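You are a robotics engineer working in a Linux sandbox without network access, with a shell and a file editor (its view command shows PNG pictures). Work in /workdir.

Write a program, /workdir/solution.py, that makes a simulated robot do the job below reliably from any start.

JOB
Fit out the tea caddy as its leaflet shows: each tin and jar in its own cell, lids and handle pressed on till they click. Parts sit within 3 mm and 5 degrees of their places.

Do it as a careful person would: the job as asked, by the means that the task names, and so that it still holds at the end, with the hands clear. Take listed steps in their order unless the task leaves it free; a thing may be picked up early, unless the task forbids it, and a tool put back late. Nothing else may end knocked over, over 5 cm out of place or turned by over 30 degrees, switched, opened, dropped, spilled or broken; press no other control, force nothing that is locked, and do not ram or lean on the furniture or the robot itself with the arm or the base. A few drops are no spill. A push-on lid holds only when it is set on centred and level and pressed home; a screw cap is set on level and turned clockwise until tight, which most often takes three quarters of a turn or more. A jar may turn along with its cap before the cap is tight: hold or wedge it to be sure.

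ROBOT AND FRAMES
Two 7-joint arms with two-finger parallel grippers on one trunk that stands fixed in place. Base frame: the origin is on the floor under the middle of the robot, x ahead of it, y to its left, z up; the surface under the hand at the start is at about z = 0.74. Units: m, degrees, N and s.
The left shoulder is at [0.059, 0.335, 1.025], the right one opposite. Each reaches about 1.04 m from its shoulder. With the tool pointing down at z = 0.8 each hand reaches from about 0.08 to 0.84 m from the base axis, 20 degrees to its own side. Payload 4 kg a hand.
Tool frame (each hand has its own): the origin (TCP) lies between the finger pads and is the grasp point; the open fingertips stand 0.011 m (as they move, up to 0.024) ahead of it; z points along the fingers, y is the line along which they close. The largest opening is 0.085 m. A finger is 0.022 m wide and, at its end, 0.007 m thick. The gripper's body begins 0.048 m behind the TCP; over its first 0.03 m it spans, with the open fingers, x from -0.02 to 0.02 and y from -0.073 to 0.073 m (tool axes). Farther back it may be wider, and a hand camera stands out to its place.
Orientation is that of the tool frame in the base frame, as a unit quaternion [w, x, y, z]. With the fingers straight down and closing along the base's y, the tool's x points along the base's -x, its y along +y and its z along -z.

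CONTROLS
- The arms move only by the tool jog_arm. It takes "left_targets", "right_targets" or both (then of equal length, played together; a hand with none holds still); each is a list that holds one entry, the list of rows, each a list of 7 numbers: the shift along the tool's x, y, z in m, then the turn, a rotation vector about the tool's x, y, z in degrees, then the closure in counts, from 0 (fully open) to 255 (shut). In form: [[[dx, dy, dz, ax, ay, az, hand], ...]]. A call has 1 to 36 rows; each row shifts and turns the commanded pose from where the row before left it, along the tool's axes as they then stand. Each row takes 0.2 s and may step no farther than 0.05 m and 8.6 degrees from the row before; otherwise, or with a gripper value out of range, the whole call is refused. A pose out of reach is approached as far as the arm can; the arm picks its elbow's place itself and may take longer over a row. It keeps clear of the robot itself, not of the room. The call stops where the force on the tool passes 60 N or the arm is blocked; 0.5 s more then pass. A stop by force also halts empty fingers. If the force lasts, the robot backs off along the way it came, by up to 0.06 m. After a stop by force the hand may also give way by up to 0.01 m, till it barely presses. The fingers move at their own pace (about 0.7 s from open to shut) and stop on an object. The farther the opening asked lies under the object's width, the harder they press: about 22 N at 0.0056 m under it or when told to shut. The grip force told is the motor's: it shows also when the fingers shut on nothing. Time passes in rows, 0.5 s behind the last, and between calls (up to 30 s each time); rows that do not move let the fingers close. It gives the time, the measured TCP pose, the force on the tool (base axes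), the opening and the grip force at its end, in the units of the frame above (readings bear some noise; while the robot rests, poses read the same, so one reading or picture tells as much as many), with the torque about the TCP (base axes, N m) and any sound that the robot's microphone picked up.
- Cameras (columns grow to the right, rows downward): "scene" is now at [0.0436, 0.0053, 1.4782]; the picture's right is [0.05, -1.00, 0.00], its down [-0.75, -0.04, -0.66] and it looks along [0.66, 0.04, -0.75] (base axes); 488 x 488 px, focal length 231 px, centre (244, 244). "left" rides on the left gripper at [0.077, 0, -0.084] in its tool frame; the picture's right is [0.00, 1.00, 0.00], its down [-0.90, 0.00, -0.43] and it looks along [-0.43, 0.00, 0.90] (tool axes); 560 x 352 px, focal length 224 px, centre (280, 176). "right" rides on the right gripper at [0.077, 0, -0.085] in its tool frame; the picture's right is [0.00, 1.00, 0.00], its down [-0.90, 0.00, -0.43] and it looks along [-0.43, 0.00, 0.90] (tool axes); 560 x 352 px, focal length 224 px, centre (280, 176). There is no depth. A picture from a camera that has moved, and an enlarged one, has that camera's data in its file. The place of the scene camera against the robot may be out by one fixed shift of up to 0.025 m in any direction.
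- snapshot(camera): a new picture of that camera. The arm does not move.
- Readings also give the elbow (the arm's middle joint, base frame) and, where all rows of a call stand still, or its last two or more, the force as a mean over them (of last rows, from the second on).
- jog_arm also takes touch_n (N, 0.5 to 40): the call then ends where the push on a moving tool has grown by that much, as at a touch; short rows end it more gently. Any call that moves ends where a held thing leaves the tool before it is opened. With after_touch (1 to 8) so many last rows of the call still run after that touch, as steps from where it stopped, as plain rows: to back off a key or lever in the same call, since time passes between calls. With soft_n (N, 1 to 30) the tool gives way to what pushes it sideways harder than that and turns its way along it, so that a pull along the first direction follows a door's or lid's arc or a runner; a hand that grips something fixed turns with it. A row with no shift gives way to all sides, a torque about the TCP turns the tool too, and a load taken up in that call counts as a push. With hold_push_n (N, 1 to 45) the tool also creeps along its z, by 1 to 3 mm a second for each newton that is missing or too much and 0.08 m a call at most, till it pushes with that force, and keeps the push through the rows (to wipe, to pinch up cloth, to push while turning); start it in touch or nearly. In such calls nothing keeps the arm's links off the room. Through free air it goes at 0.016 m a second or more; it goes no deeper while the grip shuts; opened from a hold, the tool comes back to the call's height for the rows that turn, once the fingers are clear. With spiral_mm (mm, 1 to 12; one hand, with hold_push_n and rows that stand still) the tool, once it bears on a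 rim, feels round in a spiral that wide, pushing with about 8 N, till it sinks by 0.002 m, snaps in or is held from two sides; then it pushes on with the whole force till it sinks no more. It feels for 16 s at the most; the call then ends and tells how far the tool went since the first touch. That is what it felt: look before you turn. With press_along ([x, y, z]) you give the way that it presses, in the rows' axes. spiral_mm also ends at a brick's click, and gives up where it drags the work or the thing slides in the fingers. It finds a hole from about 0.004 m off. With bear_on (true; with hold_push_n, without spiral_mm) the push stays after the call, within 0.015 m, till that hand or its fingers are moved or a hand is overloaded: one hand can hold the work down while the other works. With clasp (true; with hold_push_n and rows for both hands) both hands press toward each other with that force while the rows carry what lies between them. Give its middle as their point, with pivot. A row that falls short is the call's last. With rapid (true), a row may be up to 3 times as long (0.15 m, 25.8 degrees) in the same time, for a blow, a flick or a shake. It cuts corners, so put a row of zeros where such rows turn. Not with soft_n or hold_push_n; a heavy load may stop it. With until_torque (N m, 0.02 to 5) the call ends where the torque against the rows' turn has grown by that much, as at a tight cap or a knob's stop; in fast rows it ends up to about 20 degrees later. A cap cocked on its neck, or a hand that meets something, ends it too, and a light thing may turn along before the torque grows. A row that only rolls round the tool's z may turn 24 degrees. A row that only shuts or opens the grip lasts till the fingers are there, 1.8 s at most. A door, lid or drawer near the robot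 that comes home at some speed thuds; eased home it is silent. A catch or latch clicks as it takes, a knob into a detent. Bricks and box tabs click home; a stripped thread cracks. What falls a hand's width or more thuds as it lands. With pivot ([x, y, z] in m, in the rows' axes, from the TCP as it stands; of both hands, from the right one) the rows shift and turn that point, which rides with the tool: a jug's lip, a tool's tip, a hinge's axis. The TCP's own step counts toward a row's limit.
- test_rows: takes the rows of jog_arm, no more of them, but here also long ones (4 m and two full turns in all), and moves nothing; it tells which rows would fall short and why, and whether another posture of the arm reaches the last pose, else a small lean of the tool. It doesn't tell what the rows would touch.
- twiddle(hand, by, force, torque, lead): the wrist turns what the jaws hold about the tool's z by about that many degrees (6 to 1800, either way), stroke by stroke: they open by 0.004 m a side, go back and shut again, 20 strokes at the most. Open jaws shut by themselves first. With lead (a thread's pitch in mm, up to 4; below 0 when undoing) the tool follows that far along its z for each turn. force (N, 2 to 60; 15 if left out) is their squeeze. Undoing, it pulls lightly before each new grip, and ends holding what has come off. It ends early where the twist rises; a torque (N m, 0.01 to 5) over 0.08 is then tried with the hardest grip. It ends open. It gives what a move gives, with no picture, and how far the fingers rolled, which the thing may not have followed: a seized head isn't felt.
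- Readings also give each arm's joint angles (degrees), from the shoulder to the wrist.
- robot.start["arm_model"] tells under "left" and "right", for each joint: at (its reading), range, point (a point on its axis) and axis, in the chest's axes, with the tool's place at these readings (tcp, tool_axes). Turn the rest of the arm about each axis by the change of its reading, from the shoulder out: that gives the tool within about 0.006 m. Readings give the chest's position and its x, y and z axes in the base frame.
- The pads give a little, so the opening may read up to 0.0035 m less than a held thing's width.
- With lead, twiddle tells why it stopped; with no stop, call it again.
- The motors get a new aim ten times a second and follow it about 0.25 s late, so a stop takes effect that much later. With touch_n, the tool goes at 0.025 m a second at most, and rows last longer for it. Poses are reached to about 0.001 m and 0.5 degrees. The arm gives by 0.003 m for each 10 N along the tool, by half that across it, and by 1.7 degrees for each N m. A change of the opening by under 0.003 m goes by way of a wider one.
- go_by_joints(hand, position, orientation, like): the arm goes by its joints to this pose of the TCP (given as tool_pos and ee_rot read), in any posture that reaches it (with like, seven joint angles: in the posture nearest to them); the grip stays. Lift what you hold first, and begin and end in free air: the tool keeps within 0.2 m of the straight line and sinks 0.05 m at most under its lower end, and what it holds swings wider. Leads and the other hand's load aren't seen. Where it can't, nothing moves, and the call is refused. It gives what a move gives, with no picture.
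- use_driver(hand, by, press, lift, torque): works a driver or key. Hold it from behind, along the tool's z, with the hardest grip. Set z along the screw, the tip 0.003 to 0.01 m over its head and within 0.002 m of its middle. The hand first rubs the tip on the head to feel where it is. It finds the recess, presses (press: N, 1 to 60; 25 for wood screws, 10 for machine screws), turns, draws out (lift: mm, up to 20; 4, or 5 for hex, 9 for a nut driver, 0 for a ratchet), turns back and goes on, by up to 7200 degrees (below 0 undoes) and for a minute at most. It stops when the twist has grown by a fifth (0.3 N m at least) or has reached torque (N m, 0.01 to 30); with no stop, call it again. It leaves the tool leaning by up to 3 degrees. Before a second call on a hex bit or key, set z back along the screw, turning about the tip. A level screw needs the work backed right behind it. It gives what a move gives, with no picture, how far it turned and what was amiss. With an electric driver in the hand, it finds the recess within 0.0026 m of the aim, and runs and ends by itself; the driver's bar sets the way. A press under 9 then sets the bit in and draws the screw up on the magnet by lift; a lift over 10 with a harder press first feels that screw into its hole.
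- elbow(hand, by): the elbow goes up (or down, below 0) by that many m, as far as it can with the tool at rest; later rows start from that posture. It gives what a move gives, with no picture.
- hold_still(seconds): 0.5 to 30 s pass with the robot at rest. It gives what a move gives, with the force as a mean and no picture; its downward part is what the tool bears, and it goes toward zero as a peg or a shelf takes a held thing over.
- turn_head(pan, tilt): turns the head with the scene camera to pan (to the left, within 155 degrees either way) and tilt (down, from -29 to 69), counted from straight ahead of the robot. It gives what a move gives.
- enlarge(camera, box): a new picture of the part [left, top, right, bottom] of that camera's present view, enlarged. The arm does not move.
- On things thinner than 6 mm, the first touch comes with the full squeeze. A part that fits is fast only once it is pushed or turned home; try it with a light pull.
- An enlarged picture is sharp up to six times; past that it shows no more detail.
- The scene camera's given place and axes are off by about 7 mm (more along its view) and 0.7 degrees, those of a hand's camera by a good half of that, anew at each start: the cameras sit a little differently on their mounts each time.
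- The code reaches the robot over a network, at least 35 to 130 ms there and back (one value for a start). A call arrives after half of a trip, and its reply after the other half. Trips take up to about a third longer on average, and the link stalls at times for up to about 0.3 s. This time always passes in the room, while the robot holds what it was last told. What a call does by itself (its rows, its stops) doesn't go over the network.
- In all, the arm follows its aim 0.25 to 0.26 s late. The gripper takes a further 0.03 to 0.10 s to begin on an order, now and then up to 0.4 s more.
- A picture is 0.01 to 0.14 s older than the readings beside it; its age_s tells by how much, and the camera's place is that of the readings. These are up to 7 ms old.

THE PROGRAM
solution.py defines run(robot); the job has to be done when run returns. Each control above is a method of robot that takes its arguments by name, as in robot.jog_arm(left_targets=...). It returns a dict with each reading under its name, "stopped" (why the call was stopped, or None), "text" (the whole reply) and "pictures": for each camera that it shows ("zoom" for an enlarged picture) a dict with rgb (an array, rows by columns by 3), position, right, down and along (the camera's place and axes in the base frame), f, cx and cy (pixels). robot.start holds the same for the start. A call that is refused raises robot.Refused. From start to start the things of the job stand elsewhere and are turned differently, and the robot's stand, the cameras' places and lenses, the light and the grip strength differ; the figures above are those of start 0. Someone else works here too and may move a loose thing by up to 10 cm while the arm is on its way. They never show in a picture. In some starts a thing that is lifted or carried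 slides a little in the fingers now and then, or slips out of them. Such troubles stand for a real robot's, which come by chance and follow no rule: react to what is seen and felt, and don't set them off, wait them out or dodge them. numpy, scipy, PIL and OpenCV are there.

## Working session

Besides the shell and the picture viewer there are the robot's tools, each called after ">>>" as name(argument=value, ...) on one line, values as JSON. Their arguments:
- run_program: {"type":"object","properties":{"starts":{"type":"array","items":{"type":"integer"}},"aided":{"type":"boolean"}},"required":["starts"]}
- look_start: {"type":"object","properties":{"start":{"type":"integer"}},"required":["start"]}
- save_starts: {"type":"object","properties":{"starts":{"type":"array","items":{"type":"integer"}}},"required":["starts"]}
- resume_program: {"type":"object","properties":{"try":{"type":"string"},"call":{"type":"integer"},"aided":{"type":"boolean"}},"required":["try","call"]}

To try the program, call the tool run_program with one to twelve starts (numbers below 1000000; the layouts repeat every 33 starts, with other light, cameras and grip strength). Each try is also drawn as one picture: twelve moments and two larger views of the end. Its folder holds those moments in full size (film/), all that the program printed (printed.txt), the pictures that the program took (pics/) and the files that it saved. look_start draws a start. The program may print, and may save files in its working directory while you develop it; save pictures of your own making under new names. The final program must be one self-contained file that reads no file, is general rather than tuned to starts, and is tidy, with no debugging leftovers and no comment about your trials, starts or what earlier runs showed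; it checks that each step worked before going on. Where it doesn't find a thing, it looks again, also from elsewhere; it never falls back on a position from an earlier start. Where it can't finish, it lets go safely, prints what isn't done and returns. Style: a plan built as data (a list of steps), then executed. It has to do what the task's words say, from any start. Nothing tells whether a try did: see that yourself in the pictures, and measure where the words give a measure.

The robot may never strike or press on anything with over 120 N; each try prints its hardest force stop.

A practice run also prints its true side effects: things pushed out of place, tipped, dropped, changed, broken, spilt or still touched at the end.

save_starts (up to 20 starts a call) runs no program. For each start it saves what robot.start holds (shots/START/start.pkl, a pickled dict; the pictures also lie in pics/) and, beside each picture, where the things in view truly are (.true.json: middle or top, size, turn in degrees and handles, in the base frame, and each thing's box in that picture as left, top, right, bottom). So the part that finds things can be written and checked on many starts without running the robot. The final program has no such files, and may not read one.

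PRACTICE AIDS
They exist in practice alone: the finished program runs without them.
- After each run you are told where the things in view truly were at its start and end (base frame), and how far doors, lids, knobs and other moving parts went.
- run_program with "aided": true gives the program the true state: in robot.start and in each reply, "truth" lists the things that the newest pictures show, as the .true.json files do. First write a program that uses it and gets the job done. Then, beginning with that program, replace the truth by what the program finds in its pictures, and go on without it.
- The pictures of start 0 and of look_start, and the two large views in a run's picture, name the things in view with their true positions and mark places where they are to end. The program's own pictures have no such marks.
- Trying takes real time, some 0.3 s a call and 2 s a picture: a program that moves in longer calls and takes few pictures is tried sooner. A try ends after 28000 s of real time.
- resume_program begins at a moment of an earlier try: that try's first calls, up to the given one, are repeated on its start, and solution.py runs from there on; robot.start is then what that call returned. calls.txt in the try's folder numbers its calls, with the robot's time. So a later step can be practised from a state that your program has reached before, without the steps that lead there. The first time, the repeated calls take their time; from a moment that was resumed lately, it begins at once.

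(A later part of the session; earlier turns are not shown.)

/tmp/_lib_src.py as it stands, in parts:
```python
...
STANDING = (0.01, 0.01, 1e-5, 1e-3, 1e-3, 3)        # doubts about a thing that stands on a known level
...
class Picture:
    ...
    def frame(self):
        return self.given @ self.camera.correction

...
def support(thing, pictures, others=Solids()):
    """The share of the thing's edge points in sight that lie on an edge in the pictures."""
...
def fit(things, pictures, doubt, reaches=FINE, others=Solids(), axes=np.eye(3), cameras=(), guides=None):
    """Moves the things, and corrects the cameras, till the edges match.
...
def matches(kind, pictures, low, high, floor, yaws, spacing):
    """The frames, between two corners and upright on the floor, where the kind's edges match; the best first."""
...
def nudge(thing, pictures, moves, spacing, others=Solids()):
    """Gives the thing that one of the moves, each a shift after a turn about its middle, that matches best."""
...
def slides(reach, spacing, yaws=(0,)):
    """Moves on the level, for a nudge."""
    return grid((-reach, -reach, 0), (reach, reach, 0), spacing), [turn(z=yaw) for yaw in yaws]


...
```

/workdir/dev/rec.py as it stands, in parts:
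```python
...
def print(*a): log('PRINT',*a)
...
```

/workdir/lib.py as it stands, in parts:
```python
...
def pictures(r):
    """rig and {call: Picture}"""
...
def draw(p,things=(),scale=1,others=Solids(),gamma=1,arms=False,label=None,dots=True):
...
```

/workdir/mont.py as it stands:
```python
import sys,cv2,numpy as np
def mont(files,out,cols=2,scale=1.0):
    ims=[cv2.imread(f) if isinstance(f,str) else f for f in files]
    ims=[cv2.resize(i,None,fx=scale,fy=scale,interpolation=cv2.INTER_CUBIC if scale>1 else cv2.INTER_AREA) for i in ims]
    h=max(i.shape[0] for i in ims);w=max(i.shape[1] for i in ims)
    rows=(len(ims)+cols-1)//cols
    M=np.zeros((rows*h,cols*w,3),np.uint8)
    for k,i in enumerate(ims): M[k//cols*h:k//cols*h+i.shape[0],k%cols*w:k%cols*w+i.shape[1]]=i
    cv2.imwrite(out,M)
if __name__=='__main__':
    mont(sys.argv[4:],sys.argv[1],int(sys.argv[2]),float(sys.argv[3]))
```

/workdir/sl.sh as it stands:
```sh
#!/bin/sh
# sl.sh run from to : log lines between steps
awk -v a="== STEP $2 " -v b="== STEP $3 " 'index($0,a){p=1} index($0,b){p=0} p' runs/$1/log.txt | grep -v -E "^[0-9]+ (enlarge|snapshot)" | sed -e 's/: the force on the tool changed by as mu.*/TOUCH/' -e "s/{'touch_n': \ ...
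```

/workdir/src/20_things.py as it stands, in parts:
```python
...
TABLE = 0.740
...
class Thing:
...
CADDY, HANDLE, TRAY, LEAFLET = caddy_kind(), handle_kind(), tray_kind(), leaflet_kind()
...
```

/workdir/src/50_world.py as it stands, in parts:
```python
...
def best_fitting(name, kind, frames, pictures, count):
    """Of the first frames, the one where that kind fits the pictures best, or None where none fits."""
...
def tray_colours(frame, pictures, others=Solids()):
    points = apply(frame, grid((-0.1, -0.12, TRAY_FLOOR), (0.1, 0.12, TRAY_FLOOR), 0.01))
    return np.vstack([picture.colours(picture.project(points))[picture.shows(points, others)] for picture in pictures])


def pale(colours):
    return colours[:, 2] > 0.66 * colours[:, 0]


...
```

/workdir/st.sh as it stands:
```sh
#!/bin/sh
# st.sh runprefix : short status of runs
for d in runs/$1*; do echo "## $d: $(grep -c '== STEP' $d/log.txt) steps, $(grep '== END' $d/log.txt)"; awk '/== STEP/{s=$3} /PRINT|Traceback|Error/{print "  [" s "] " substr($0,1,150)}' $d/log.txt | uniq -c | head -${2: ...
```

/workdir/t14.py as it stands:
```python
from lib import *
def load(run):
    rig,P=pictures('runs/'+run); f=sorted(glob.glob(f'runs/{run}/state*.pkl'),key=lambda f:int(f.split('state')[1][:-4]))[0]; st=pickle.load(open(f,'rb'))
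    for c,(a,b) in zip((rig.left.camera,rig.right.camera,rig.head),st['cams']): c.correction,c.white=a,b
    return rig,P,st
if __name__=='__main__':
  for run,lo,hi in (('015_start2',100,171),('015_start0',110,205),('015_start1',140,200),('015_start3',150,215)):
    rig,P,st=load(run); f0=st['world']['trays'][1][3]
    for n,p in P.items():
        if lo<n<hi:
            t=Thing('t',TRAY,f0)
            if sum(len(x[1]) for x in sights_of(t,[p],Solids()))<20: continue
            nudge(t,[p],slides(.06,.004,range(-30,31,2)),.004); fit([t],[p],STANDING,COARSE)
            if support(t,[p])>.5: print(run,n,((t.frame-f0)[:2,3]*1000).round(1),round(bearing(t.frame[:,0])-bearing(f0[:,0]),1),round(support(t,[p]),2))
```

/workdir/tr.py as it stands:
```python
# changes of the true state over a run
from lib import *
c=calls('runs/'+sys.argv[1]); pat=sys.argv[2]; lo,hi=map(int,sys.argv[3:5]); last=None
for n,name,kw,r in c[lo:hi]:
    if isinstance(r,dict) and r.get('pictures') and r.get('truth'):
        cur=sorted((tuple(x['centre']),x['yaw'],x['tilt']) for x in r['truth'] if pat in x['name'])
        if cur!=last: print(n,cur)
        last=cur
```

```bash
cd /workdir; ./st.sh 016 14
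```

```text
## runs/016_start0: 10 steps, == END 576 672.2 cpu 65 real 919
      1   [3] PRINT long divider: the long divider slipped out of the hand
      1   [3] PRINT long divider: no free way for the left hand
      6   [3] PRINT long divider: no long divider is in sight
      1   [3] PRINT Not done: long divider, black tea, green tea, mint tea, lemon tea, lid on the black tea, lid on the green tea, lid on the mint tea, lid on the l
## runs/016_start1: 28 steps, == END 894 1092.6 cpu 113 real 1523
      1   [1] PRINT the short divider does not sit well and is set in again
      1   [5] PRINT the black tea does not sit well and is set in again
      1   [6] PRINT mint tea: the mint tea is not where it was
      1   [6] PRINT the black tea does not sit well and is set in again
      1   [9] PRINT the green tea does not sit well and is set in again
      1   [11] PRINT the lemon tea does not sit well and is set in again
      1   [12] PRINT the coffee does not sit well and is set in again
      1   [13] PRINT the mint tea does not sit well and is set in again
      1   [14] PRINT the lemon tea does not sit well and is set in again
      1   [15] PRINT the honey does not sit well and is set in again
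      1   [16] PRINT the handle does not sit well and is set in again
      1   [16] PRINT The caddy is fitted out.
## runs/016_start2: 27 steps, == END 757 906.9 cpu 99 real 1288
      1   [9] PRINT the green tea does not sit well and is set in again
      1   [5] PRINT the green tea does not sit well and is set in again
      1   [10] PRINT the mint tea does not sit well and is set in again
      1   [15] PRINT the honey does not sit well and is set in again
      2   [16] PRINT the handle does not sit well and is set in again
      1   [16] PRINT the green tea does not sit well and is set in again
      5   [5] PRINT green tea: no grip on the green tea suits its place
      1   [5] PRINT Not done: green tea, handle
## runs/016_start3: 24 steps, == END 1095 1447.1 cpu 263 real 1922
      1   [8] PRINT the black tea does not sit well and is set in again
      1   [4] PRINT the lemon tea does not sit well and is set in again
      1   [10] PRINT the mint tea does not sit well and is set in again
      1   [13] PRINT cocoa: the right arm was stopped: stopped in row 1 (right hand): the held thing left the tool; the commanded pose is now the measured one
      7   [13] PRINT cocoa: no cocoa is in sight
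      1   [13] PRINT Not done: cocoa, sugar, honey, handle
## runs/016_start5: 15 steps, == END 471 682.9 cpu 190 real 1066
      1   [0] PRINT the short divider does not sit well and is set in again
      1   [0] PRINT short divider: the lid is not where it was
      1   [0] PRINT short divider: no free way for the left hand
      1   [2] PRINT short divider: the short divider slipped out of the hand
      1   [2] PRINT the short divider does not sit well and is set in again
      5   [3] PRINT long divider: no free way for the left hand
      1   [3] PRINT long divider: no grip on the long divider is free
      1   [3] PRINT long divider: no free way for the left hand
      1   [3] PRINT long divider: no grip on the long divider is free
      1   [3] PRINT Not done: long divider, black tea, green tea, mint tea, lemon tea, lid on the black tea, lid on the green tea, lid on the mint tea, lid on the l
## runs/016_start6: 0 steps, == END 53 14.6 cpu 50 real 161
      8   [] PRINT short divider: the leaflet or a tray is not in sight
      1   [] PRINT Not done: short divider, short divider, short divider, long divider, black tea, green tea, mint tea, lemon tea, lid on the black tea, lid on the
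```

```bash
cd /workdir && awk '/== STEP 16/{p=1} p' runs/016_start1/log.txt | grep -v -E "^[0-9]+ (enlarge|snapshot)" | sed -e 's/: the force on the tool changed by as mu[a-z]*/TOUCH/' -e 's/, / /g' -e 's/  */ /g' | cut -c1-140 | grep -v -E "M (honey|sugar|cocoa|coffee|lemon|mint|green|black)" | head -75; grep -h -E "OFF" runs/016_start1/log.txt | tail -4
```

```text
== STEP 16 handle call 814 t 996.7 cpu 106
816 1001.8 jog r 14 [0.3596 -0.4781 1.0731] F [0.6 0.1 0.7] w 0.0494 
817 1003.3 jog r 1 [0.3595 -0.4794 1.0709] F [-0.1 -0.2 -0.1] w 0.0494 
818 1005.0 jog l 1 [0.3604 0.478 1.0681] F [0.1 0.1 0.5] w 0.0405 
820 1007.5 jog l 9 [0.7199 0.3586 1.0018] F [0.3 0.1 1.3] w 0.0405 
821 1008.2 jog l 1 [0.7203 0.3569 1.0018] F [0.1 0.0 -0.7] w 0.0405 
 M handle True [0.56 0.7] d [-0.3 3.3 -0. ] [ 0. -0. 0.1] 
823 1009.5 jog l 2 [0.7334 0.3597 0.9337] F [0.3 -0.6 0.2] w 0.0405 
 M handle True [0.75 0.75] d [ 0.2 -0.9 0. ] [-0. -0. 0.4] 
825 1010.6 jog l 1 [0.7353 0.358 0.9244] F [0.3 -0.4 -0.3] w 0.0405 
826 1012.8 jog l 8 {'touch_n': 4} [0.7393 0.3601 0.893] F [-0.3 0.4 0.4] w 0.0405 
827 1013.7 jog l 1 [0.7392 0.3599 0.8934] F [-0.2 0.5 0.1] w 0.0405 
828 1014.8 jog l 1 [0.7392 0.3599 0.8934] F [-0.6 -0.1 0.6] w 0.0198 
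829 1016.2 jog l 4 [0.74 0.3598 0.9234] F [0.0 -0.1 -1.2] w 0.0198 
830 1017.6 jog l 4 [0.741 0.36 0.9549] F [0.0 -0.5 -0.7] w 0.0198 
831 1018.3 jog l 1 [0.7389 0.3595 0.9898] F [0.9 0.4 -2.2] w 0.0198 
833 1022.2 jog l 16 [0.5132 0.0632 1.0018] F [-0.2 0.3 -0.9] w 0.0198 
834 1022.9 jog l 1 [0.5119 0.0629 1.0012] F [-0.3 0.4 -0.9] w 0.0198 
 M caddy True [0.95 0.95] d [1.9 0.7 0. ] [-0. -0. -0.2] err [ 0.7 -0.8 -0.1] yaw -0.1 lean 0.0/0
838 1026.7 jog r 10 [0.5396 -0.1 1.0762] F [0.1 -0.3 0.5] w 0.0494 
 M caddy True [0.91 0.91] d [-1.9 0.4 -0. ] [ 0. -0. 0.2] err [-1.1 -0.4 -0.1] yaw 0.1 lean 0.0/0
 M held handle True [0.73 0.8] d [ 2. -1.9 -1.3] [-0.6 0.3 -0.5] 
840 1028.5 jog l 2 [0.5099 0.0655 0.9438] F [0.1 0.2 -0.6] w 0.0198 
 M caddy True [0.95 0.95] d [0.4 0.1 0. ] [-0. -0. 0.1] err [ 1.2 -0.7 -0.1] yaw -0.0 lean 0.0/0
 M caddy True [0.91 0.89] d [-1.7 0.1 0. ] [ 0. -0. 0.1] err [-0.6 -0.6 -0.1] yaw 0.1 lean 0.0/0
 M held handle True [0.8 0.71] d [-0.8 0.1 0.1] [ 0.2 0. -0. ] 
844 1030.5 jog l 1 [0.5109 0.0654 0.9369] F [-0.7 0.6 -1.5] w 0.0198 
845 1031.2 jog l 1 [0.5106 0.0654 0.9366] F [0.3 -0.2 -0.3] w 0.0198 
846 1033.0 jog l 6 {'touch_n': 2} [0.5108 0.0647 0.925] F [-0.2 0.7 -0.3] w 0.0198 
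847 1036.3 jog l 14 {'touch_n': 25} [0.5113 0.0641 0.9074] F [-4.2 4.5 15.3] w 0.0198 {'heard': 'snap'}
 PRESS handle True [ 0.6 -1.6 -5.4] ['snap']
848 1037.7 jog l 1 [0.5113 0.0641 0.9073] F [-0.1 0.3 0.1] w 0.0265 
849 1039.5 jog l 6 [0.511 0.0642 0.9373] F [-0.1 -0.4 -0.3] w 0.0265 
851 1041.5 jog l 7 [0.5815 0.0956 0.9984] F [0.4 0.6 -0.9] w 0.0265 
852 1042.3 jog l 1 [0.5824 0.0961 0.9991] F [-0.2 -0.5 0.8] w 0.0265 
 M caddy True [0.9 0.9] d [-0.4 0.1 0. ] [-0. 0. -0.1] err [ 0.8 -0.6 -0.1] yaw -0.1 lean 0.0/0
 M handle True [0.88 0.93] d [-0.5 -0.5 -5.4] [ 2.2 -0.1 -0.3] 
PRINT the handle does not sit well and is set in again
 OFF black 1.3 green 1.9 coffe 1.4 cocoa 0.3 mint 1.0 sugar 0.3 lemon 1.0 honey 1.8
== STEP 16 handle call 853 t 1042.3 cpu 110
855 1046.1 jog r 10 [0.3576 -0.4789 1.0728] F [1.3 0.1 0.5] w 0.0494 
856 1047.1 jog l 1 [0.5824 0.0959 0.9991] F [0.4 -0.1 0.9] w 0.0396 
858 1049.1 jog l 7 [0.5123 0.0544 1.0165] F [0.2 -0.2 0.4] w 0.0396 
859 1049.9 jog l 1 [0.5101 0.0545 1.0172] F [0.4 0.9 -0.2] w 0.0396 
 M handle True [0.62 0.83] d [-1.4 2.9 0. ] [-0. 0. 0.6] 
861 1051.1 jog l 2 [0.5089 0.0612 0.9468] F [0.6 0.2 0.1] w 0.0396 
 M handle True [0.89 0.81] d [ 0.1 0.1 -0. ] [-0. -0. -0.2] 
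863 1052.2 jog l 1 [0.5077 0.0616 0.9372] F [0.4 -0.5 -0.4] w 0.0396 
864 1054.3 jog l 8 {'touch_n': 4} [0.5082 0.0613 0.9067] F [0.0 -0.8 -0.8] w 0.0396 
865 1055.1 jog l 1 [0.5083 0.0612 0.9067] F [0.4 -0.5 -0.4] w 0.0396 
866 1056.2 jog l 1 [0.5091 0.0626 0.9071] F [0.0 2.5 0.5] w 0.0195 
867 1057.6 jog l 4 [0.5092 0.0612 0.9372] F [-0.2 1.3 -1.5] w 0.0195 {'heard': 'pop'}
868 1059.0 jog l 4 [0.5087 0.0627 0.9673] F [0.2 -1.2 -1.1] w 0.0195 
869 1059.8 jog l 1 [0.5091 0.0627 1.0013] F [0.2 -0.6 -2.1] w 0.0195 
 M caddy True [0.97 0.97] d [-0.5 -0.4 0. ] [-0. 0. 0.1] err [ 0.3 -1. -0.1] yaw -0.0 lean 0.0/0
873 1062.9 jog r 10 [0.5434 -0.0957 1.0761] F [1.1 0.0 0.3] w 0.0494 
874 1064.4 jog r 1 [0.5416 -0.096 1.0768] F [-0.2 0.3 -0.1] w 0.0494 
 M caddy True [0.9 0.89] d [-1.7 0.9 -0. ] [ 0. -0. 0.1] err [-1.4 -0.1 -0.1] yaw 0.1 lean 0.0/0
 M held handle True [0.48 0.81] d [ 1.4 -2.1 5.4] [-0.6 0.4 -0.2] 
876 1066.2 jog l 2 [0.5064 0.0643 0.9386] F [-1.1 -0.7 -0.6] w 0.0195 
 M caddy True [0.83 0.82] d [-0.1 0.3 0. ] [0. 0. 0.2] err [ 0.2 -0.7 -0.1] yaw 0.2 lean 0.0/0
 M caddy True [0.92 0.92] d [-1.8 0.4 -0. ] [ 0. -0. -0.1] err [-1.5 -0.3 -0.1] yaw 0.1 lean 0.0/0
 M held handle True [0.8 0.83] d [ 0.2 -0.2 0.1] [-0.4 -0.5 -0.1] 
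880 1068.1 jog l 1 [0.5088 0.0634 0.9297] F [0.3 0.4 -1.0] w 0.0195 
881 1068.9 jog l 1 [0.5099 0.0632 0.9312] F [-0.8 -0.4 -1.0] w 0.0195 
882 1070.8 jog l 6 {'touch_n': 2} [0.5098 0.0627 0.9214] F [-0.3 -0.4 -1.5] w 0.0195 TOUCH 
883 1076.4 jog l 25 {'hold_push_n': 2} [0.5099 0.0624 0.9085] F [-0.8 0.8 0.1] w 0.0195 
884 1078.8 jog l 9 {'touch_n': 25} [0.5104 0.0626 0.902] F [-4.9 2.2 14.9] w 0.0195 {'heard': 'snap'}
 PRESS handle True [ 1.6 -0.7 -5.2] ['snap']
885 1080.1 jog l 1 [0.5104 0.0627 0.9019] F [-0.1 -0.9 -0.4] w 0.0264 
886 1081.9 jog l 6 [0.51 0.0619 0.9336] F [0.7 0.4 0.6] w 0.0264 
888 1084.0 jog l 7 [0.5809 0.0982 0.9998] F [0.1 -0.1 -0.3] w 0.0264 
889 1084.8 jog l 1 [0.5809 0.0972 0.999] F [0.4 -0.2 0.2] w 0.0264 
 M caddy True [0.86 0.86] d [0.1 0. 0. ] [-0. 0. -0.3] err [ 0.3 -0.7 -0.1] yaw -0.1 lean 0.0/0
 M handle True [0.87 0.9] d [-0.2 0. -0.3] [-0.7 0.1 -0. ] 
   OFF black 1.4 green 1.0 coffe 1.2 cocoa 0.3 mint  1.1 sugar 0.6 lemon 0.8
   OFF black 1.4 green 1.1 coffe 1.3 cocoa 0.2 mint  0.8 sugar 0.9 lemon 1.0 honey 1.2
   OFF black 1.3 green 1.9 coffe 1.4 cocoa 0.3 mint  1.0 sugar 0.3 lemon 1.0 honey 1.8
   OFF black 1.3 green 1.9 coffe 1.2 cocoa 0.3 mint  1.1 sugar 0.3 lemon 1.0 honey 2.0
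```

View /workdir/runs/016_start1/film.png

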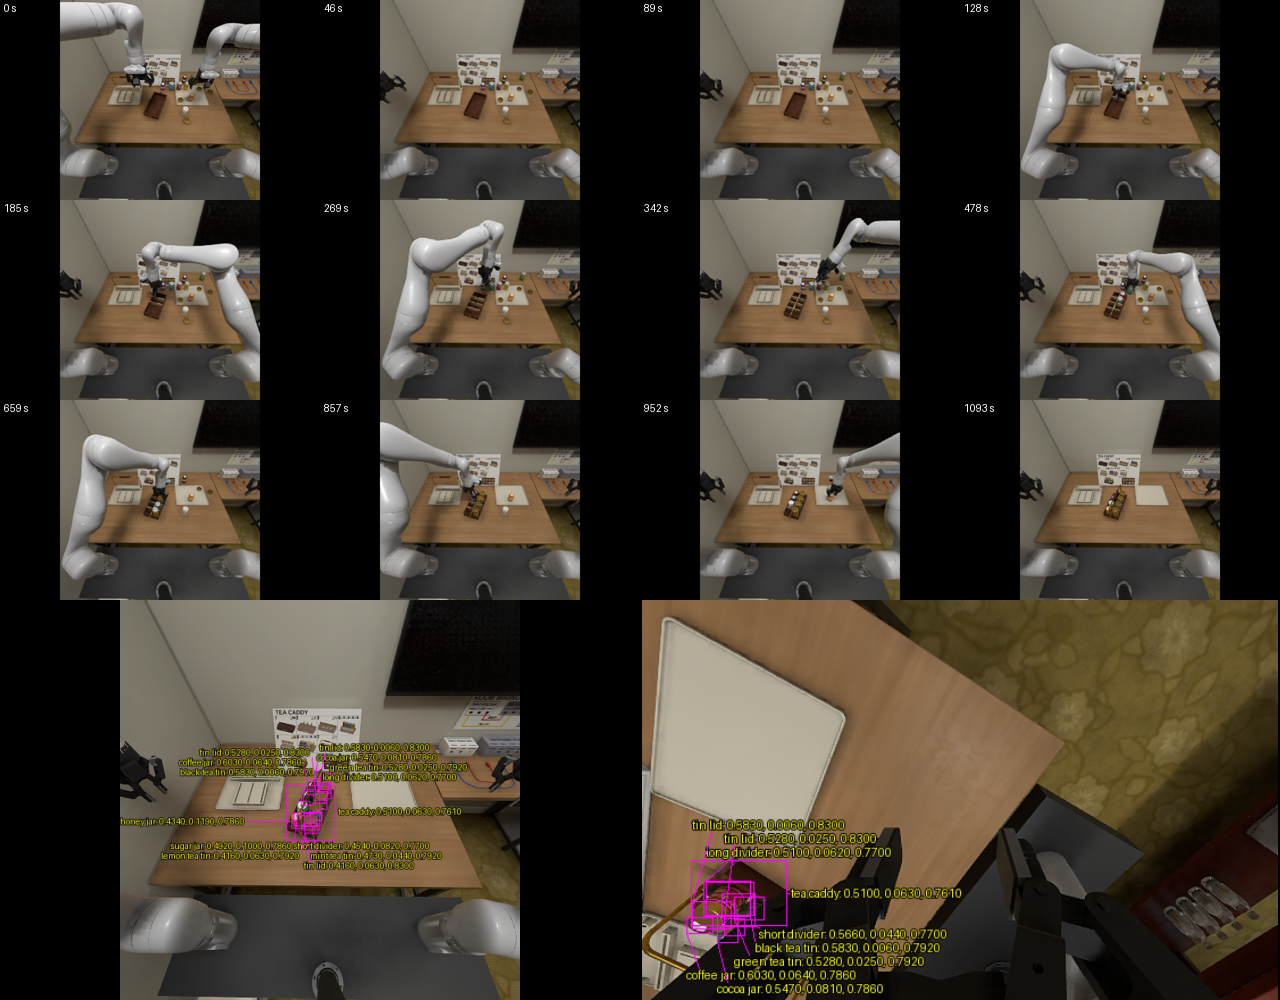

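```bash
cd /workdir && for s in 1 2 3 5; do echo "## $s"; grep -B1 "does not sit well" runs/016_start$s/log.txt | grep " M " | sed -e 's/, / /g' -e 's/  */ /g' | cut -c1-130; done; echo; grep -h PRESS runs/016_start[123]/log.txt | sed -e 's/  */ /g' | awk '{$1="";print}' | sort | awk '{printf "%s; ", $0}' | sed 's/ True//g' | cut -c1-2600
```

```text
## 1
 M short divider True [0.84 0.88] d [-0.6 -1.6 1.2] [-1.3 0.6 0.5] err [ 0.1 -1.5 1.1] yaw 0.5 lean 1.4/0
 M black tea True [0.92 0.92] d [0.1 0.1 0. ] [ 0. 0. -0.] err [-1.6 -1.7 -0.5] yaw 0.0 lean 0.0/0
 M black tea True [0.97 0.97] d [-0.1 -0.2 0. ] [ 0. -0. -0.] err [-1.7 -1. -0.5] yaw 0.0 lean 0.0/0
 M green tea True [0.81 0.82] d [0.5 1.7 0. ] [-0. -0. -0.] err [-0.5 0. 1.6] yaw 0.0 lean 0.0/0
 M lemon tea True [0.62 0.67] d [ 1.6 2.2 -0. ] [-0. 0. -0.] err [ 0.5 -1.3 1.6] yaw 0.0 lean 0.0/0
 M coffee True [0.43 0.75] d [-2.1 -0.7 0. ] [ 0. -0. -0.] err [-0.9 -0.7 -0.2] yaw 0.0 lean 0.0/0
 M mint tea True [0.88 0.88] d [-0.9 0.4 0. ] [-0. -0. -0.] err [ 0. -0.2 1.6] yaw 0.0 lean 0.0/0
 M lemon tea True [0.85 0.83] d [-0.4 -0.8 0. ] [ 0. -0. 0.] err [-1.6 -0.1 1.6] yaw 0.0 lean 0.0/0
 M honey True [0.87 0.85] d [-2.2 -1.7 0. ] [ 0. -0. -0.] err [-1.6 0.1 -0.2] yaw 0.0 lean 0.0/0
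 M handle True [0.88 0.93] d [-0.5 -0.5 -5.4] [ 2.2 -0.1 -0.3] 
## 2
 M green tea True [0.86 0.85] d [-2. 1.6 0. ] [ 0. 0. -0.] err [-0.2 0.6 1.6] yaw 0.0 lean 0.0/0
 M green tea True [0.43 0.83] d [-2.2 -1.6 -0. ] [ 0. -0. -0.] err [-0.2 0.9 1.6] yaw 0.0 lean 0.0/0
 M mint tea True [0.79 0.77] d [-0.7 -0.1 0. ] [ 0. -0. -0.] err [0.7 1.6 1.6] yaw 0.0 lean 0.0/0
 M honey True [0.95 0.95] d [ 2.4 -0. 0. ] [0. 0. 0.] err [ 1.6 0.9 -0.3] yaw 0.0 lean 0.0/0
 M handle True [0.85 0.9] d [-0.2 -0.6 -3.7] [ 1.3 0.6 -0.3] 
 M handle True [0.79 0.86] d [-0.3 0.5 -3.4] [-1.3 0.7 0.1] 
 M green tea True [0.82 0.82] d [-0.5 -0. 0. ] [-0. 0. 0.] err [0.2 1.2 1.6] yaw 0.0 lean 0.0/0
## 3
 M black tea True [0.88 0.88] d [-1.6 0. 0. ] [ 0. 0. -0.] err [0.4 0.5 1.6] yaw 0.0 lean 0.0/0
 M lemon tea True [0.72 0.51] d [0. 0.3 0. ] [-0. 0. 0.] err [-0.7 -0. -0.5] yaw 0.0 lean 0.0/0
 M mint tea True [0.81 0.81] d [-0.2 -0.2 -0. ] [ 0. -0. 0.] err [-1.6 -0.8 1.6] yaw 0.0 lean 0.0/0
## 5
 M short divider True [0.78 0.9] d [ 1.7 -0.2 1.2] [-0.1 -1. 0.1] err [2. 0.1 1.1] yaw -0.1 lean 1.0/0
 M short divider True [0.7 0.79] d [2.5 0.5 0.7] [ 0.3 1. -0.1] err [1.9 0.8 0.6] yaw -0.2 lean 1.1/0

 black tea [ 0.2 -0.3 0.4] [];  black tea [ 0.3 -0.5 0.2] [];  black tea [ 1.4 -0.3 1.1] [];  black tea [-0.8 0.4 0.3] [];  black tea [0.5 0.3 0.2] [];  black tea [1.1 1.5 0.2] [];  cocoa [ 0.1 -0.2 0.7] [];  cocoa [-0.3 -0.3 0.6] [];  coffee [ 1. -0.5 0.7] [];  coffee [-0.2 -1.8 0.4] [];  coffee [0.1 0.4 0.2] [];  coffee [0.6 0.4 0.2] [];  green tea [ 0.2 0.7 -0.5] [];  green tea [ 0.2 1. -1.2] [];  green tea [ 0.5 -0.6 0.2] [];  green tea [-0. -1. 1.6] [];  green tea [-0.1 -0.2 0.1] [];  green tea [-0.2 -0.5 -0.1] [];  handle [ 0.6 -1.6 -5.4] ['snap'];  handle [ 1.6 -0.7 -5.2] ['snap'];  handle [-0.5 -0.2 -1.4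] ['snap'];  handle [-0.5 0.3 -0.7] ['snap'];  honey [-0.4 0.1 0. ] [];  honey [-0.9 0.4 -0.2] [];  honey [-1. -1.7 -0.1] [];  honey [1. 0.4 0.5] [];  lemon tea [ 0. 0. -0.2] [];  lemon tea [ 0.2 -0. -0.2] [];  lemon tea [ 1.6 -0.9 0.5] [];  lemon tea [-0. -0.1 -0.1] [];  lemon tea [-0.3 0.3 1. ] [];  lemon tea [0.9 0.9 2.2] [];  lid [ 0.1 -0. 2. ] ['snap'];  lid [ 0.5 -0.4 1.9] ['snap'];  lid [ 0.9 -0.4 2.4] ['snap'];  lid [ 1.1 1.7 -7.2] ['snap'];  lid [ 1.2 -0.5 1.6] ['snap'];  lid [ 1.3 -0.4 -7. ] ['snap'];  lid [ 1.9 -0.3 -7. ] ['snap'];  lid [ 2. -0.7 -7. ] ['snap'];  lid [-0.1 0.3 1.5] ['snap'];  lid [-0.3 0.7 1.9] ['snap'];  lid [0.5 0.3 1.6] ['snap'];  lid [0.7 0.4 1.9] ['snap'];  long divider [ 0.7 0.3 -0.6] [];  long divider [ 0.9 0.2 -0. ] [];  long divider [-0.4 -1. -0.1] [];  mint tea [-0.2 0. -0.1] [];  mint tea [-0.4 -0.9 1.5] [];  mint tea [-0.6 0.2 1.5] [];  mint tea [-0.7 0.4 1.3] [];  mint tea [-0.8 0.1 0.1] [];  mint tea [0.7 0.2 0.4] [];  short divider [ 0.1 -0. -0. ] [];  short divider [ 0.2 0.5 -0. ] [];  short divider [ 0.3 -0.3 0.1] [];  short divider [-0.1 1. 0. ] [];  short divider [-0.3 -0.3 0.3] [];  short divider [-0.3 0.5 0.2] [];  short divider [-0.5 -0.1 -0.2] [];  short divider [-0.6 0.2 -0.2] [];  short divider [0. 0.2 0.5] [];  short divider [0.1 0.9 0.3] [];  sugar [ 0.3 -0.5 0.5] [];  sugar [-1.4 -1.2 -0. ] []; 
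```

```bash
cd /workdir && ./sl.sh 016_start0 3 99 130 | grep -v -E "M (honey|sugar|cocoa|coffee|lemon|mint|green|black)" | head -70; python tr.py 016_start0 "lid" 1 400 | cut -c1-200 | awk '{print $1, ($0 ~ /0.685, -0.016/)}' | uniq -f1
```

```text
== STEP 3 long divider call 143 t 194.2 cpu 32
144 202.6 jog l 1 [0.5318 0.0663 0.9989] F [0.0 0.4 0.1] w 0.0183 
146 208.0 jog l 23 [0.6919 0.2996 0.8688] F [-0.5 -0.1 -0.1] w 0.0183 
147 208.8 jog l 1 [0.6916 0.3014 0.8511] F [0.5 0.4 -0.3] w 0.0183 
 M handle True [0.65 0.65] d [ 0.6 -0.2 -0. ] [ 0. -0. -0.2] 
 M long divider True [0.93 0.92] d [ 1. -0.1 -0. ] [-0. -0. 0.1] err [ 0.4 -2.5 -0.1] yaw 0.0 lean 0.0/0
149 212.4 jog l 2 [0.6113 0.3048 0.8488] F [0.5 -1.0 0.1] w 0.0183 
150 213.3 jog l 2 [0.6165 0.3568 0.8104] F [-0.6 0.0 -0.3] w 0.0183 
151 214.3 jog l 2 [0.6954 0.3598 0.8115] F [0.4 0.0 -0.4] w 0.0183 
 M long divider True [0.99 0.99] d [-0.2 -0.8 -0. ] [-0. -0. 0.] err [ 0.2 -3.4 -0.1] yaw 0.0 lean 0.0/0
153 215.4 jog l 1 [0.696 0.3661 0.8072] F [0.2 -0.1 -0.1] w 0.0183 
154 217.5 jog l 8 t4 [0.6978 0.3918 0.7913] F [0.0 -0.1 0.5] w 0.0183 
155 218.3 jog l 1 [0.6979 0.3914 0.7915] F [-0.4 0.4 -0.2] w 0.0183 
156 219.3 jog l 1 [0.6969 0.3915 0.7915] F [-2.4 0.1 0.6] w 0.0049 
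157 220.5 jog l 3 [0.6981 0.3911 0.8137] F [0.0 0.3 -0.4] w 0.0001 
!! TROUBLE the long divider slipped out of the hand
PRINT long divider: the long divider slipped out of the hand
158 221.5 jog l 1 [0.698 0.3911 0.8137] F [-0.6 -0.8 -0.2] w 0.0079 
159 223.2 jog l 6 [0.6977 0.3914 0.8732] F [0.8 0.9 -3.8] w 0.0075 
!! TROUBLE no free way for the left hand
PRINT long divider: no free way for the left hand
160 225.3 jog l 7 [0.6984 0.3927 0.9334] F [-0.8 1.1 -4.8] w 0.0075 
162 228.1 jog l 11 [0.3577 0.479 1.0701] F [0.0 -0.2 -0.9] w 0.0077 
163 228.9 jog l 1 [0.3585 0.4803 1.0703] F [0.6 -1.0 -1.4] w 0.0077 
 M caddy True [0.98 0.98] d [-0.2 0.1 0. ] [-0. -0. 0.1] err [-0.1 -0.7 -0.1] yaw -0.6 lean 0.0/0
 M lid True [0.96 0.96] d [-0.1 0.1 0. ] [-0. -0. 0.] err [-0.2 -0.3 -0.4] yaw 0.0 lean 0.0/0
 M lid True [0.94 0.94] d [ 0. -0. 0.] [-0. -0. -0.] err [ -34.9 -175.1 -0.4] yaw 0.0 lean 0.0/0
 M lid True [0.96 0.96] d [ 0. -0. -0.] [ 0. 0. -0.] err [-0.9 -0.7 -0.4] yaw 0.0 lean 0.0/0
 M lid True [1.0 1.0] d [-0.1 -0.1 0. ] [-0. -0. 0.] err [ 0. -0.8 -0.4] yaw 0.0 lean 0.0/0
 M handle False [0.13 0.17] d [0. 0. 0.] [ 0. 0. -0.] 
 D [] lost ['long divider' 'handle']
 D [] lost ['long divider' 'handle']
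171 234.8 jog r 6 [0.5162 -0.3223 0.9932] F [-0.2 -0.6 -0.4] w 0.0852 
174 237.9 jog r 8 [0.7338 -0.3055 0.9823] F [-0.5 -0.2 -0.8] w 0.0852 {'heard': 'thud'}
177 241.4 jog r 13 [0.6815 -0.0853 0.9875] F [0.6 -0.1 -0.4] w 0.0852 
180 244.1 jog r 10 [0.5172 -0.024 0.9927] F [0.2 -0.4 -0.4] w 0.0852 
 D [] lost ['long divider' 'handle']
183 249.2 jog r 21 [0.359 -0.4808 1.0694] F [-0.1 0.2 -0.1] w 0.0852 
185 253.3 jog l 17 [0.5133 0.2745 0.9923] F [-0.2 0.5 -1.6] w 0.0077 
188 256.1 jog l 10 [0.7328 0.3535 0.9832] F [0.0 0.2 0.2] w 0.0077 
191 258.2 jog l 7 [0.6692 0.0529 0.9911] F [0.5 0.3 -0.8] w 0.0077 
194 260.5 jog l 7 [0.5449 0.0607 0.9926] F [0.5 0.1 1.1] w 0.0077 
 D [] lost ['long divider' 'handle']
197 263.5 jog l 11 [0.3632 0.481 1.0698] F [1.1 0.0 0.2] w 0.0077 
198 264.3 jog l 1 [0.3608 0.4805 1.0687] F [-0.7 0.0 0.0] w 0.0077 
200 268.3 jog r 17 [0.5124 -0.262 0.9395] F [0.2 0.1 -0.4] w 0.0852 
201 269.1 jog r 1 [0.5122 -0.2608 0.9389] F [-0.3 0.7 -0.2] w 0.0852 
204 271.5 jog r 8 [0.7747 -0.3514 0.942] F [-0.4 0.5 0.2] w 0.0852 
207 274.4 jog r 11 [0.6897 -0.0407 0.9414] F [0.1 -0.8 0.0] w 0.0852 
208 275.2 jog r 1 [0.6887 -0.0393 0.9419] F [0.0 0.9 0.6] w 0.0852 
211 277.3 jog r 6 [0.5542 -0.075 0.9399] F [0.2 0.8 -0.7] w 0.0852 
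 D [] lost ['long divider' 'handle']
214 280.3 jog r 11 [0.3598 -0.4809 1.0697] F [0.4 -0.5 -0.7] w 0.0852 
216 282.3 jog l 6 [0.5192 0.3382 0.9372] F [0.1 0.2 0.2] w 0.0077 
219 284.6 jog l 7 [0.776 0.3089 0.9418] F [-0.2 -1.2 0.1] w 0.0077 
222 289.0 jog l 18 [0.7052 0.0787 0.9423] F [-0.8 -0.8 0.0] w 0.0077 
225 291.3 jog l 8 [0.5095 0.0075 0.9389] F [0.1 -0.5 0.7] w 0.0077 
226 292.1 jog l 1 [0.5095 0.0073 0.9385] F [0.4 0.4 0.9] w 0.0077 
 D [] lost ['long divider' 'handle']
== STEP 3 long divider call 227 t 292.1 cpu 46
!! TROUBLE no long divider is in sight
PRINT long divider: no long divider is in sight
228 294.1 jog l 6 [0.5104 0.0079 0.999] F [-0.6 0.7 0.0] w 0.0077 
230 298.9 jog l 21 [0.3633 0.4793 1.0712] F [-1.0 0.2 -0.1] w 0.0077 
 M caddy True [0.98 0.98] d [ 0. -0. 0.] [-0. -0. -0.] err [-0.1 -0.7 -0.1] yaw -0.6 lean 0.0/0
 M lid True [0.96 0.95] d [-0. 0. 0.] [-0. -0. 0.] err [-0.2 -0.3 -0.4] yaw 0.0 lean 0.0/0
 M lid True [0.95 0.94] d [0. 0.1 0. ] [-0. -0. 0.] err [ -34.9 -175. -0.4] yaw 0.0 lean 0.0/0
 M lid True [0.95 0.95] d [ 0. 0. -0.] [0. 0. 0.] err [-0.8 -0.6 -0.4] yaw 0.0 lean 0.0/0
 M lid True [0.2 0.94] d [ 2.6 -12.7 0. ] [ 0. -0. -0.] err [-0.4 -1.5 -0.4] yaw 0.0 lean 0.0/0
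 D [] lost ['long divider' 'handle']
6 0
175 1
```

```bash
cd /workdir && python tr.py 016_start0 "long" 140 260 | cut -c1-200; python - <<'E'
from t14 import *
rig,P,st=load('016_start0')
ns=[n for n in P if 146<n<200]; print(ns)
cv2.imwrite('v/a.png',np.vstack([np.hstack([cv2.resize(draw(P[n]),(400,400)) for n in (166,169,165)]),np.hstack([cv2.resize(draw(P[n]),(600,377)) for n in (152,186)])]))
E
```

```text
143 [((0.699, 0.41, 0.766), -90.0, 0)]
164 [((0.417, 0.422, 0.905), -157.0, 58)]
172 [((0.423, 0.407, 0.895), -157.0, 52)]
175 [((0.456, 0.328, 0.766), -158.0, 0)]
[148, 152, 164, 165, 166, 167, 168, 169, 172, 175, 178, 181, 186, 189, 192, 195]
```

View /workdir/v/a.png

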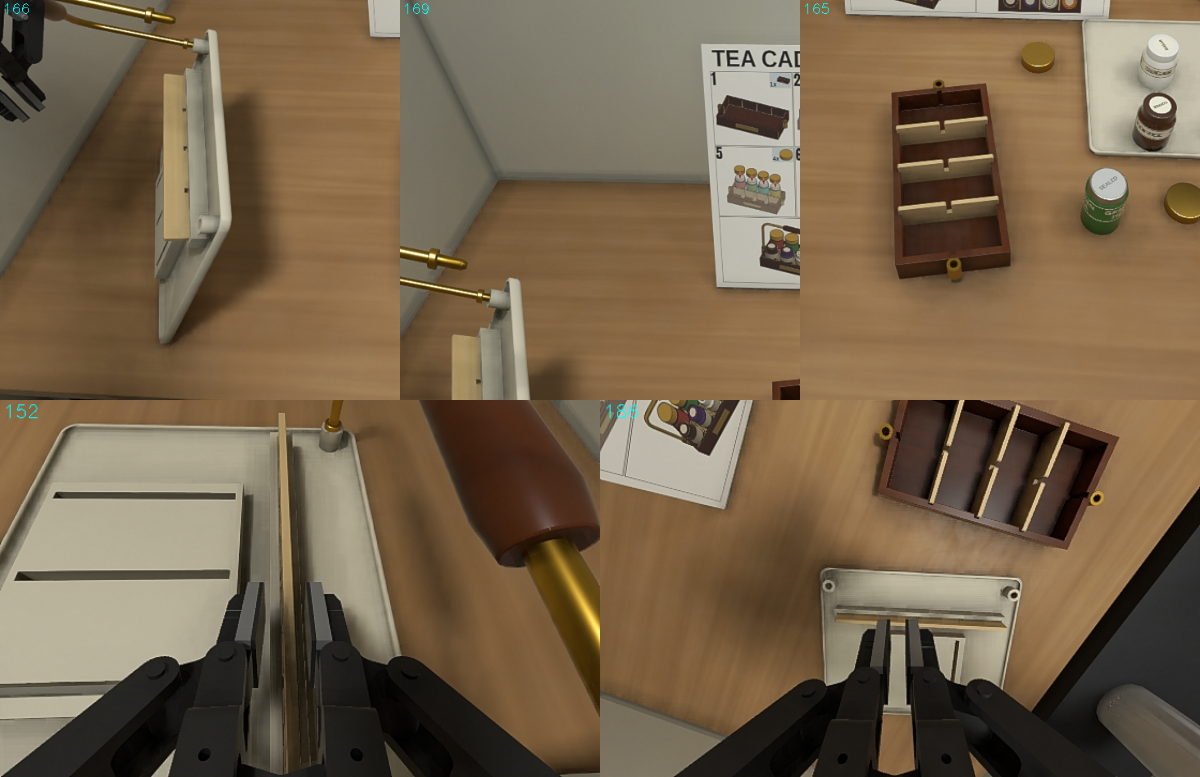

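```bash
cd /workdir && grep -v -E "^[0-9]+ (enlarge|snapshot)" runs/016_start5/log.txt | sed -e 's/: the force on the tool changed by as mu[a-z]*/TOUCH/' -e 's/, / /g' -e 's/  */ /g' | cut -c1-170 | grep -E "STEP|TROUB|   D| D |False|handle|long" | head -70; grep -n -B4 "slipped" runs/016_start5/log.txt | head -5 | cut -c1-120;  grep -B5 "TROUBLE the right arm was" runs/016_start3/log.txt | cut -c1-120; python tr.py 016_start3 cocoa 1 1000 | cut -c1-100 | head
```

```text
 D [('black tea' 0.76 [659.0 -438.0 781.0]) ('green tea' 0.68 [716.0 157.0 782.0]) ('mint tea' 0.75 [493.0 -409.0 782.0]) ('lemon tea' 0.86 [847.0 -324.0 782.0]) ('coffee
 D [] lost ['sugar']
 D [('sugar' 0.61 [701.0 -166.0 781.0])] lost []
== STEP 0 short divider call 51 t 92.4 cpu 32
 M handle None None d [0. 0. 0.] [ 0. -0. -0.] 
 M long divider True [0.45 0.88] d [-2.1 -7. 0. ] [ 0. -0. -1.8] err [ 0.5 -1.3 -0.1] yaw -0.2 lean 0.0/0
== STEP 0 short divider call 90 t 143.4 cpu 34
 M lid False [0.33 0.1] d [0. 0. 0.] [-0. 0. -0.] err [149.6 183.3 -5.4] yaw 0.0 lean 0.0/0
!! TROUBLE the lid is not where it was
 M handle True [0.72 0.71] d [0.1 1. 0. ] [ 0. 0. -0.] 
 M long divider True [0.69 0.87] d [0.5 9. 0. ] [ 0. -0. -0.2] err [ 1. 6.7 -0.1] yaw -0.4 lean 0.0/0
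 D [('lid' 0.67 [564.0 -108.0 753.0])] lost []
 D [] lost []
== STEP 0 short divider call 105 t 157.0 cpu 41
!! TROUBLE no free way for the left hand
 M handle True [0.72 0.72] d [-0.1 -0. -0. ] [0. 0. 0.] 
 M long divider True [0.87 0.87] d [-0. -0. 0.] [ 0. -0. -0.] err [ 1. 6.7 -0.1] yaw -0.4 lean 0.0/0
 D [] lost []
 D [] lost []
== STEP 1 short divider call 148 t 214.2 cpu 46
 M handle None None d [0. 0. 0.] [ 0. 0. -0.] 
 M long divider True [0.78 0.88] d [-1.1 -9.1 0. ] [0. 0. 0.1] err [-0.1 -2.4 -0.1] yaw -0.2 lean 0.0/0
== STEP 2 short divider call 194 t 273.5 cpu 49
 M handle None None d [0. 0. 0.] [ 0. 0. -0.] 
 M long divider True [0.78 0.83] d [0.1 3. 0. ] [-0. -0. -0.1] err [ 0. -0.4 -0.1] yaw -0.3 lean 0.0/0
!! TROUBLE the short divider slipped out of the hand
 M handle True [0.71 0.71] d [0. 1.1 0. ] [ 0. 0. -0.2] 
 M long divider True [0.69 0.86] d [ 1. 7. -0.] [-0. -0. -0.2] err [ 1. 6.6 -0.1] yaw -0.6 lean 0.0/0
 D [] lost ['short divider']
 D [] lost ['short divider']
 D [] lost ['short divider']
 D [] lost ['short divider']
 D [] lost ['short divider']
 D [('short divider' 0.93 [606.0 472.0 766.0])] lost []
== STEP 2 short divider call 276 t 362.9 cpu 54
 M handle None None d [0. 0. 0.] [ 0. 0. -0.] 
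 M long divider True [0.84 0.88] d [-1. -5.6 0. ] [-0. -0. 0.1] err [-0.1 1. -0.1] yaw -0.5 lean 0.0/0
== STEP 0 short divider call 321 t 418.0 cpu 58
== STEP 3 long divider call 357 t 457.4 cpu 60
 M handle True [0.31 0.62] d [-1.7 -9.8 -0. ] [-0. 0. -1.8] 
 M long divider True [0.9 0.99] d [ 0.2 -3.8 0. ] [-0. -0. 0.2] err [ 0.1 -1.7 -0.1] yaw -0.3 lean 0.0/0
!! TROUBLE no free way for the left hand
PRINT long divider: no free way for the left hand
 M handle True [0.43 0.71] d [ 1.9 9.5 -0. ] [0. 0. 1.9] 
 M long divider True [0.69 0.88] d [0.9 8.9 0. ] [-0. -0. -0.2] err [ 1. 7.2 -0.1] yaw -0.5 lean 0.0/0
 D [] lost []
 D [] lost []
== STEP 3 long divider call 374 t 486.7 cpu 77
 M handle True [0.27 0.6] d [ -1.9 -10.4 -0. ] [-0. 0. -1.9] 
 M long divider True [0.84 0.96] d [-0.9 -9. -0. ] [-0. -0. 0.2] err [ 0.1 -1.8 -0.1] yaw -0.3 lean 0.0/0
!! TROUBLE no free way for the left hand
PRINT long divider: no free way for the left hand
 M handle True [0.4 0.7] d [ 1.9 10.4 -0. ] [0. 0. 1.9] 
 M long divider True [0.69 0.86] d [ 0.9 9. -0. ] [-0. -0. -0.2] err [ 1.1 7.2 -0.1] yaw -0.5 lean 0.0/0
 D [] lost []
 D [] lost []
== STEP 3 long divider call 388 t 513.9 cpu 93
 M handle True [0.29 0.69] d [-1.6 -9.1 -0. ] [-0. 0. -1.7] 
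 M long divider True [0.81 0.93] d [-1. -8.7 0. ] [ 0. -0. 0.3] err [ 0.1 -1.5 -0.1] yaw -0.3 lean 0.0/0
!! TROUBLE no free way for the left hand
PRINT long divider: no free way for the left hand
 M handle True [0.42 0.71] d [ 1.6 9.2 -0. ] [0. 0. 1.7] 
 M long divider True [0.69 0.88] d [1. 8.8 0. ] [-0. -0. -0.3] err [ 1. 7.2 -0.1] yaw -0.5 lean 0.0/0
 D [] lost []
 D [] lost []
== STEP 3 long divider call 403 t 542.4 cpu 109
 M handle True [0.26 0.59] d [ -1.6 -10.7 -0. ] [-0. 0. -1.8] 
 M long divider True [0.83 0.92] d [-0.6 -7.3 0. ] [-0. -0. 0.2] err [ 0.5 -0.1 -0.1] yaw -0.4 lean 0.0/0
!! TROUBLE no free way for the left hand
PRINT long divider: no free way for the left hand
277-204 284.7 jog l 8 {'touch_n': 4} [0.6075, 0.4711, 0.7922] F [0.6, 0.1, -0.3] w 0.0221  
278-205 285.5 jog l 1  [0.6076, 0.4711, 0.7925] F [-0.3, 0.7, 0.3] w 0.0221  
279-206 286.5 jog l 1  [0.6076, 0.4715, 0.7925] F [0.3, 1.2, 0.0] w 0.0052  
280-207 287.9 jog l 4  [0.6063, 0.4712, 0.8217] F [0.0, 0.0, -0.7] w 0.0  
281:!! TROUBLE the short divider slipped out of the hand
608 759.8 jog r 1  [0.8812, -0.2788, 0.8223] F [-0.3, -0.5, 0.2] w 0.0418  
609 761.2 jog r 4  [0.8813, -0.279, 0.8527] F [-0.2, 0.2, -1.9] w 0.0418  
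610 762.6 jog r 4  [0.8815, -0.2792, 0.8834] F [0.5, 0.2, -2.4] w 0.0418  
611 763.8 jog r 2  [0.8713, -0.2805, 0.9415] F [1.0, -0.5, -0.3] w 0.0244  {'heard': 'thud'}
613 764.7 jog r 14  [0.8712, -0.2784, 0.9408] F [0.2, 1.1, 0.0] w 0.0 ): the held thing left the tool; the comma 
!! TROUBLE the right arm was stopped: stopped in row 1 (right hand): the held thing left the tool; the commanded pose is
6 [((0.89, -0.279, 0.776), -24.0, 0)]
617 [((0.858, -0.24, 0.765), 28.0, 90)]
```

```bash
cd /workdir && python - <<'E'
from lib import *
rig,P=pictures('runs/016_start6'); scene=[P[n] for n in sorted(P)[:6]]
frames = list(itertools.islice(matches(LEAFLET, scene, (0.75, -0.3), (1.05, 0.5), TABLE, (-2, 0, 2), 0.005),6))
print([f[:2,3] for f in frames])
for f in frames:
    g=Thing('l',LEAFLET,f); nudge(g, scene, slides(0.009, 0.003, (-2, 0, 2)), 0.003); fit([g], scene, STANDING); print(g.frame[:2,3],support(g,scene))
leaflet = best_fitting("leaflet", LEAFLET, iter(frames), scene, 6)
frames = matches(TRAY, scene, (0.35, -0.5), (0.85, 0.7), TABLE, range(-6, 7, 3), 0.008)
frames = [frame for frame in itertools.islice(frames, 80) if pale(tray_colours(frame, scene)).mean() > 0.5]
print([f[:2,3] for f in frames])
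T=[]
for f in frames[:8]:
    g=Thing('l',TRAY,f); nudge(g, scene, slides(0.009, 0.003, (-2, 0, 2)), 0.003); fit([g], scene, STANDING); print(g.frame[:2,3],support(g,scene)); T.append(g)
cv2.imwrite('v/a.png',np.vstack([np.hstack([cv2.resize(draw(scene[k],T[:2]+[leaflet]*bool(leaflet)),(400,400)) for k in r]) for r in ((5,4,3),(2,1,0))]))
E
```

```text
[array([0.9375, 0.1225]), array([0.8775, 0.1225]), array([0.9225, 0.1225]), array([0.9375, 0.1675]), array([0.8225, 0.1575]), array([0.7925, 0.1675])]
[0.9357 0.1279] 0.4386422976501306
[0.8751 0.119 ] 0.3792325056433409
[0.9228 0.1218] 0.36185819070904646
[0.9274 0.1727] 0.35459183673469385
[0.8264 0.1533] 0.2622601279317697
[0.7924 0.1623] 0.3974630021141649
[array([ 0.642, -0.2  ]), array([0.634, 0.448]), array([0.618, 0.44 ]), array([0.65 , 0.448]), array([0.586, 0.44 ]), array([ 0.642, -0.152]), array([0.634, 0.432]), array([ 0.642, -0.168]), array([ 0.642, -0.184]), array([0.642, 0.384]), array([0.57 , 0.448]), array([ 0.658, -0.2  ]), array([ 0.642, -0.216]), array([0.602, 0.448]), array([ 0.642, -0.232]), array([0.634, 0.408]), array([0.634, 0.368]), array([ 0.642, -0.136]), array([0.618, 0.456]), array([ 0.642, -0.248]), array([0.794, 0.232]), array([ 0.642, -0.12 ]), array([0.626, 0.392]), array([0.666, 0.448]), array([0.586, 0.456]), array([0.65 , 0.432]), array([ 0.626, -0.2  ])]
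[ 0.6431 -0.1978] 0.8041237113402062
[0.637  0.4443] 0.75
[0.6166 0.4436] 0.724025974025974
[0.6411 0.4445] 0.765625
[0.5801 0.4433] 0.6517241379310345
[ 0.6427 -0.1517] 0.5896551724137931
[0.637  0.4402] 0.6873065015479877
[ 0.6428 -0.1658] 0.5395189003436426
```

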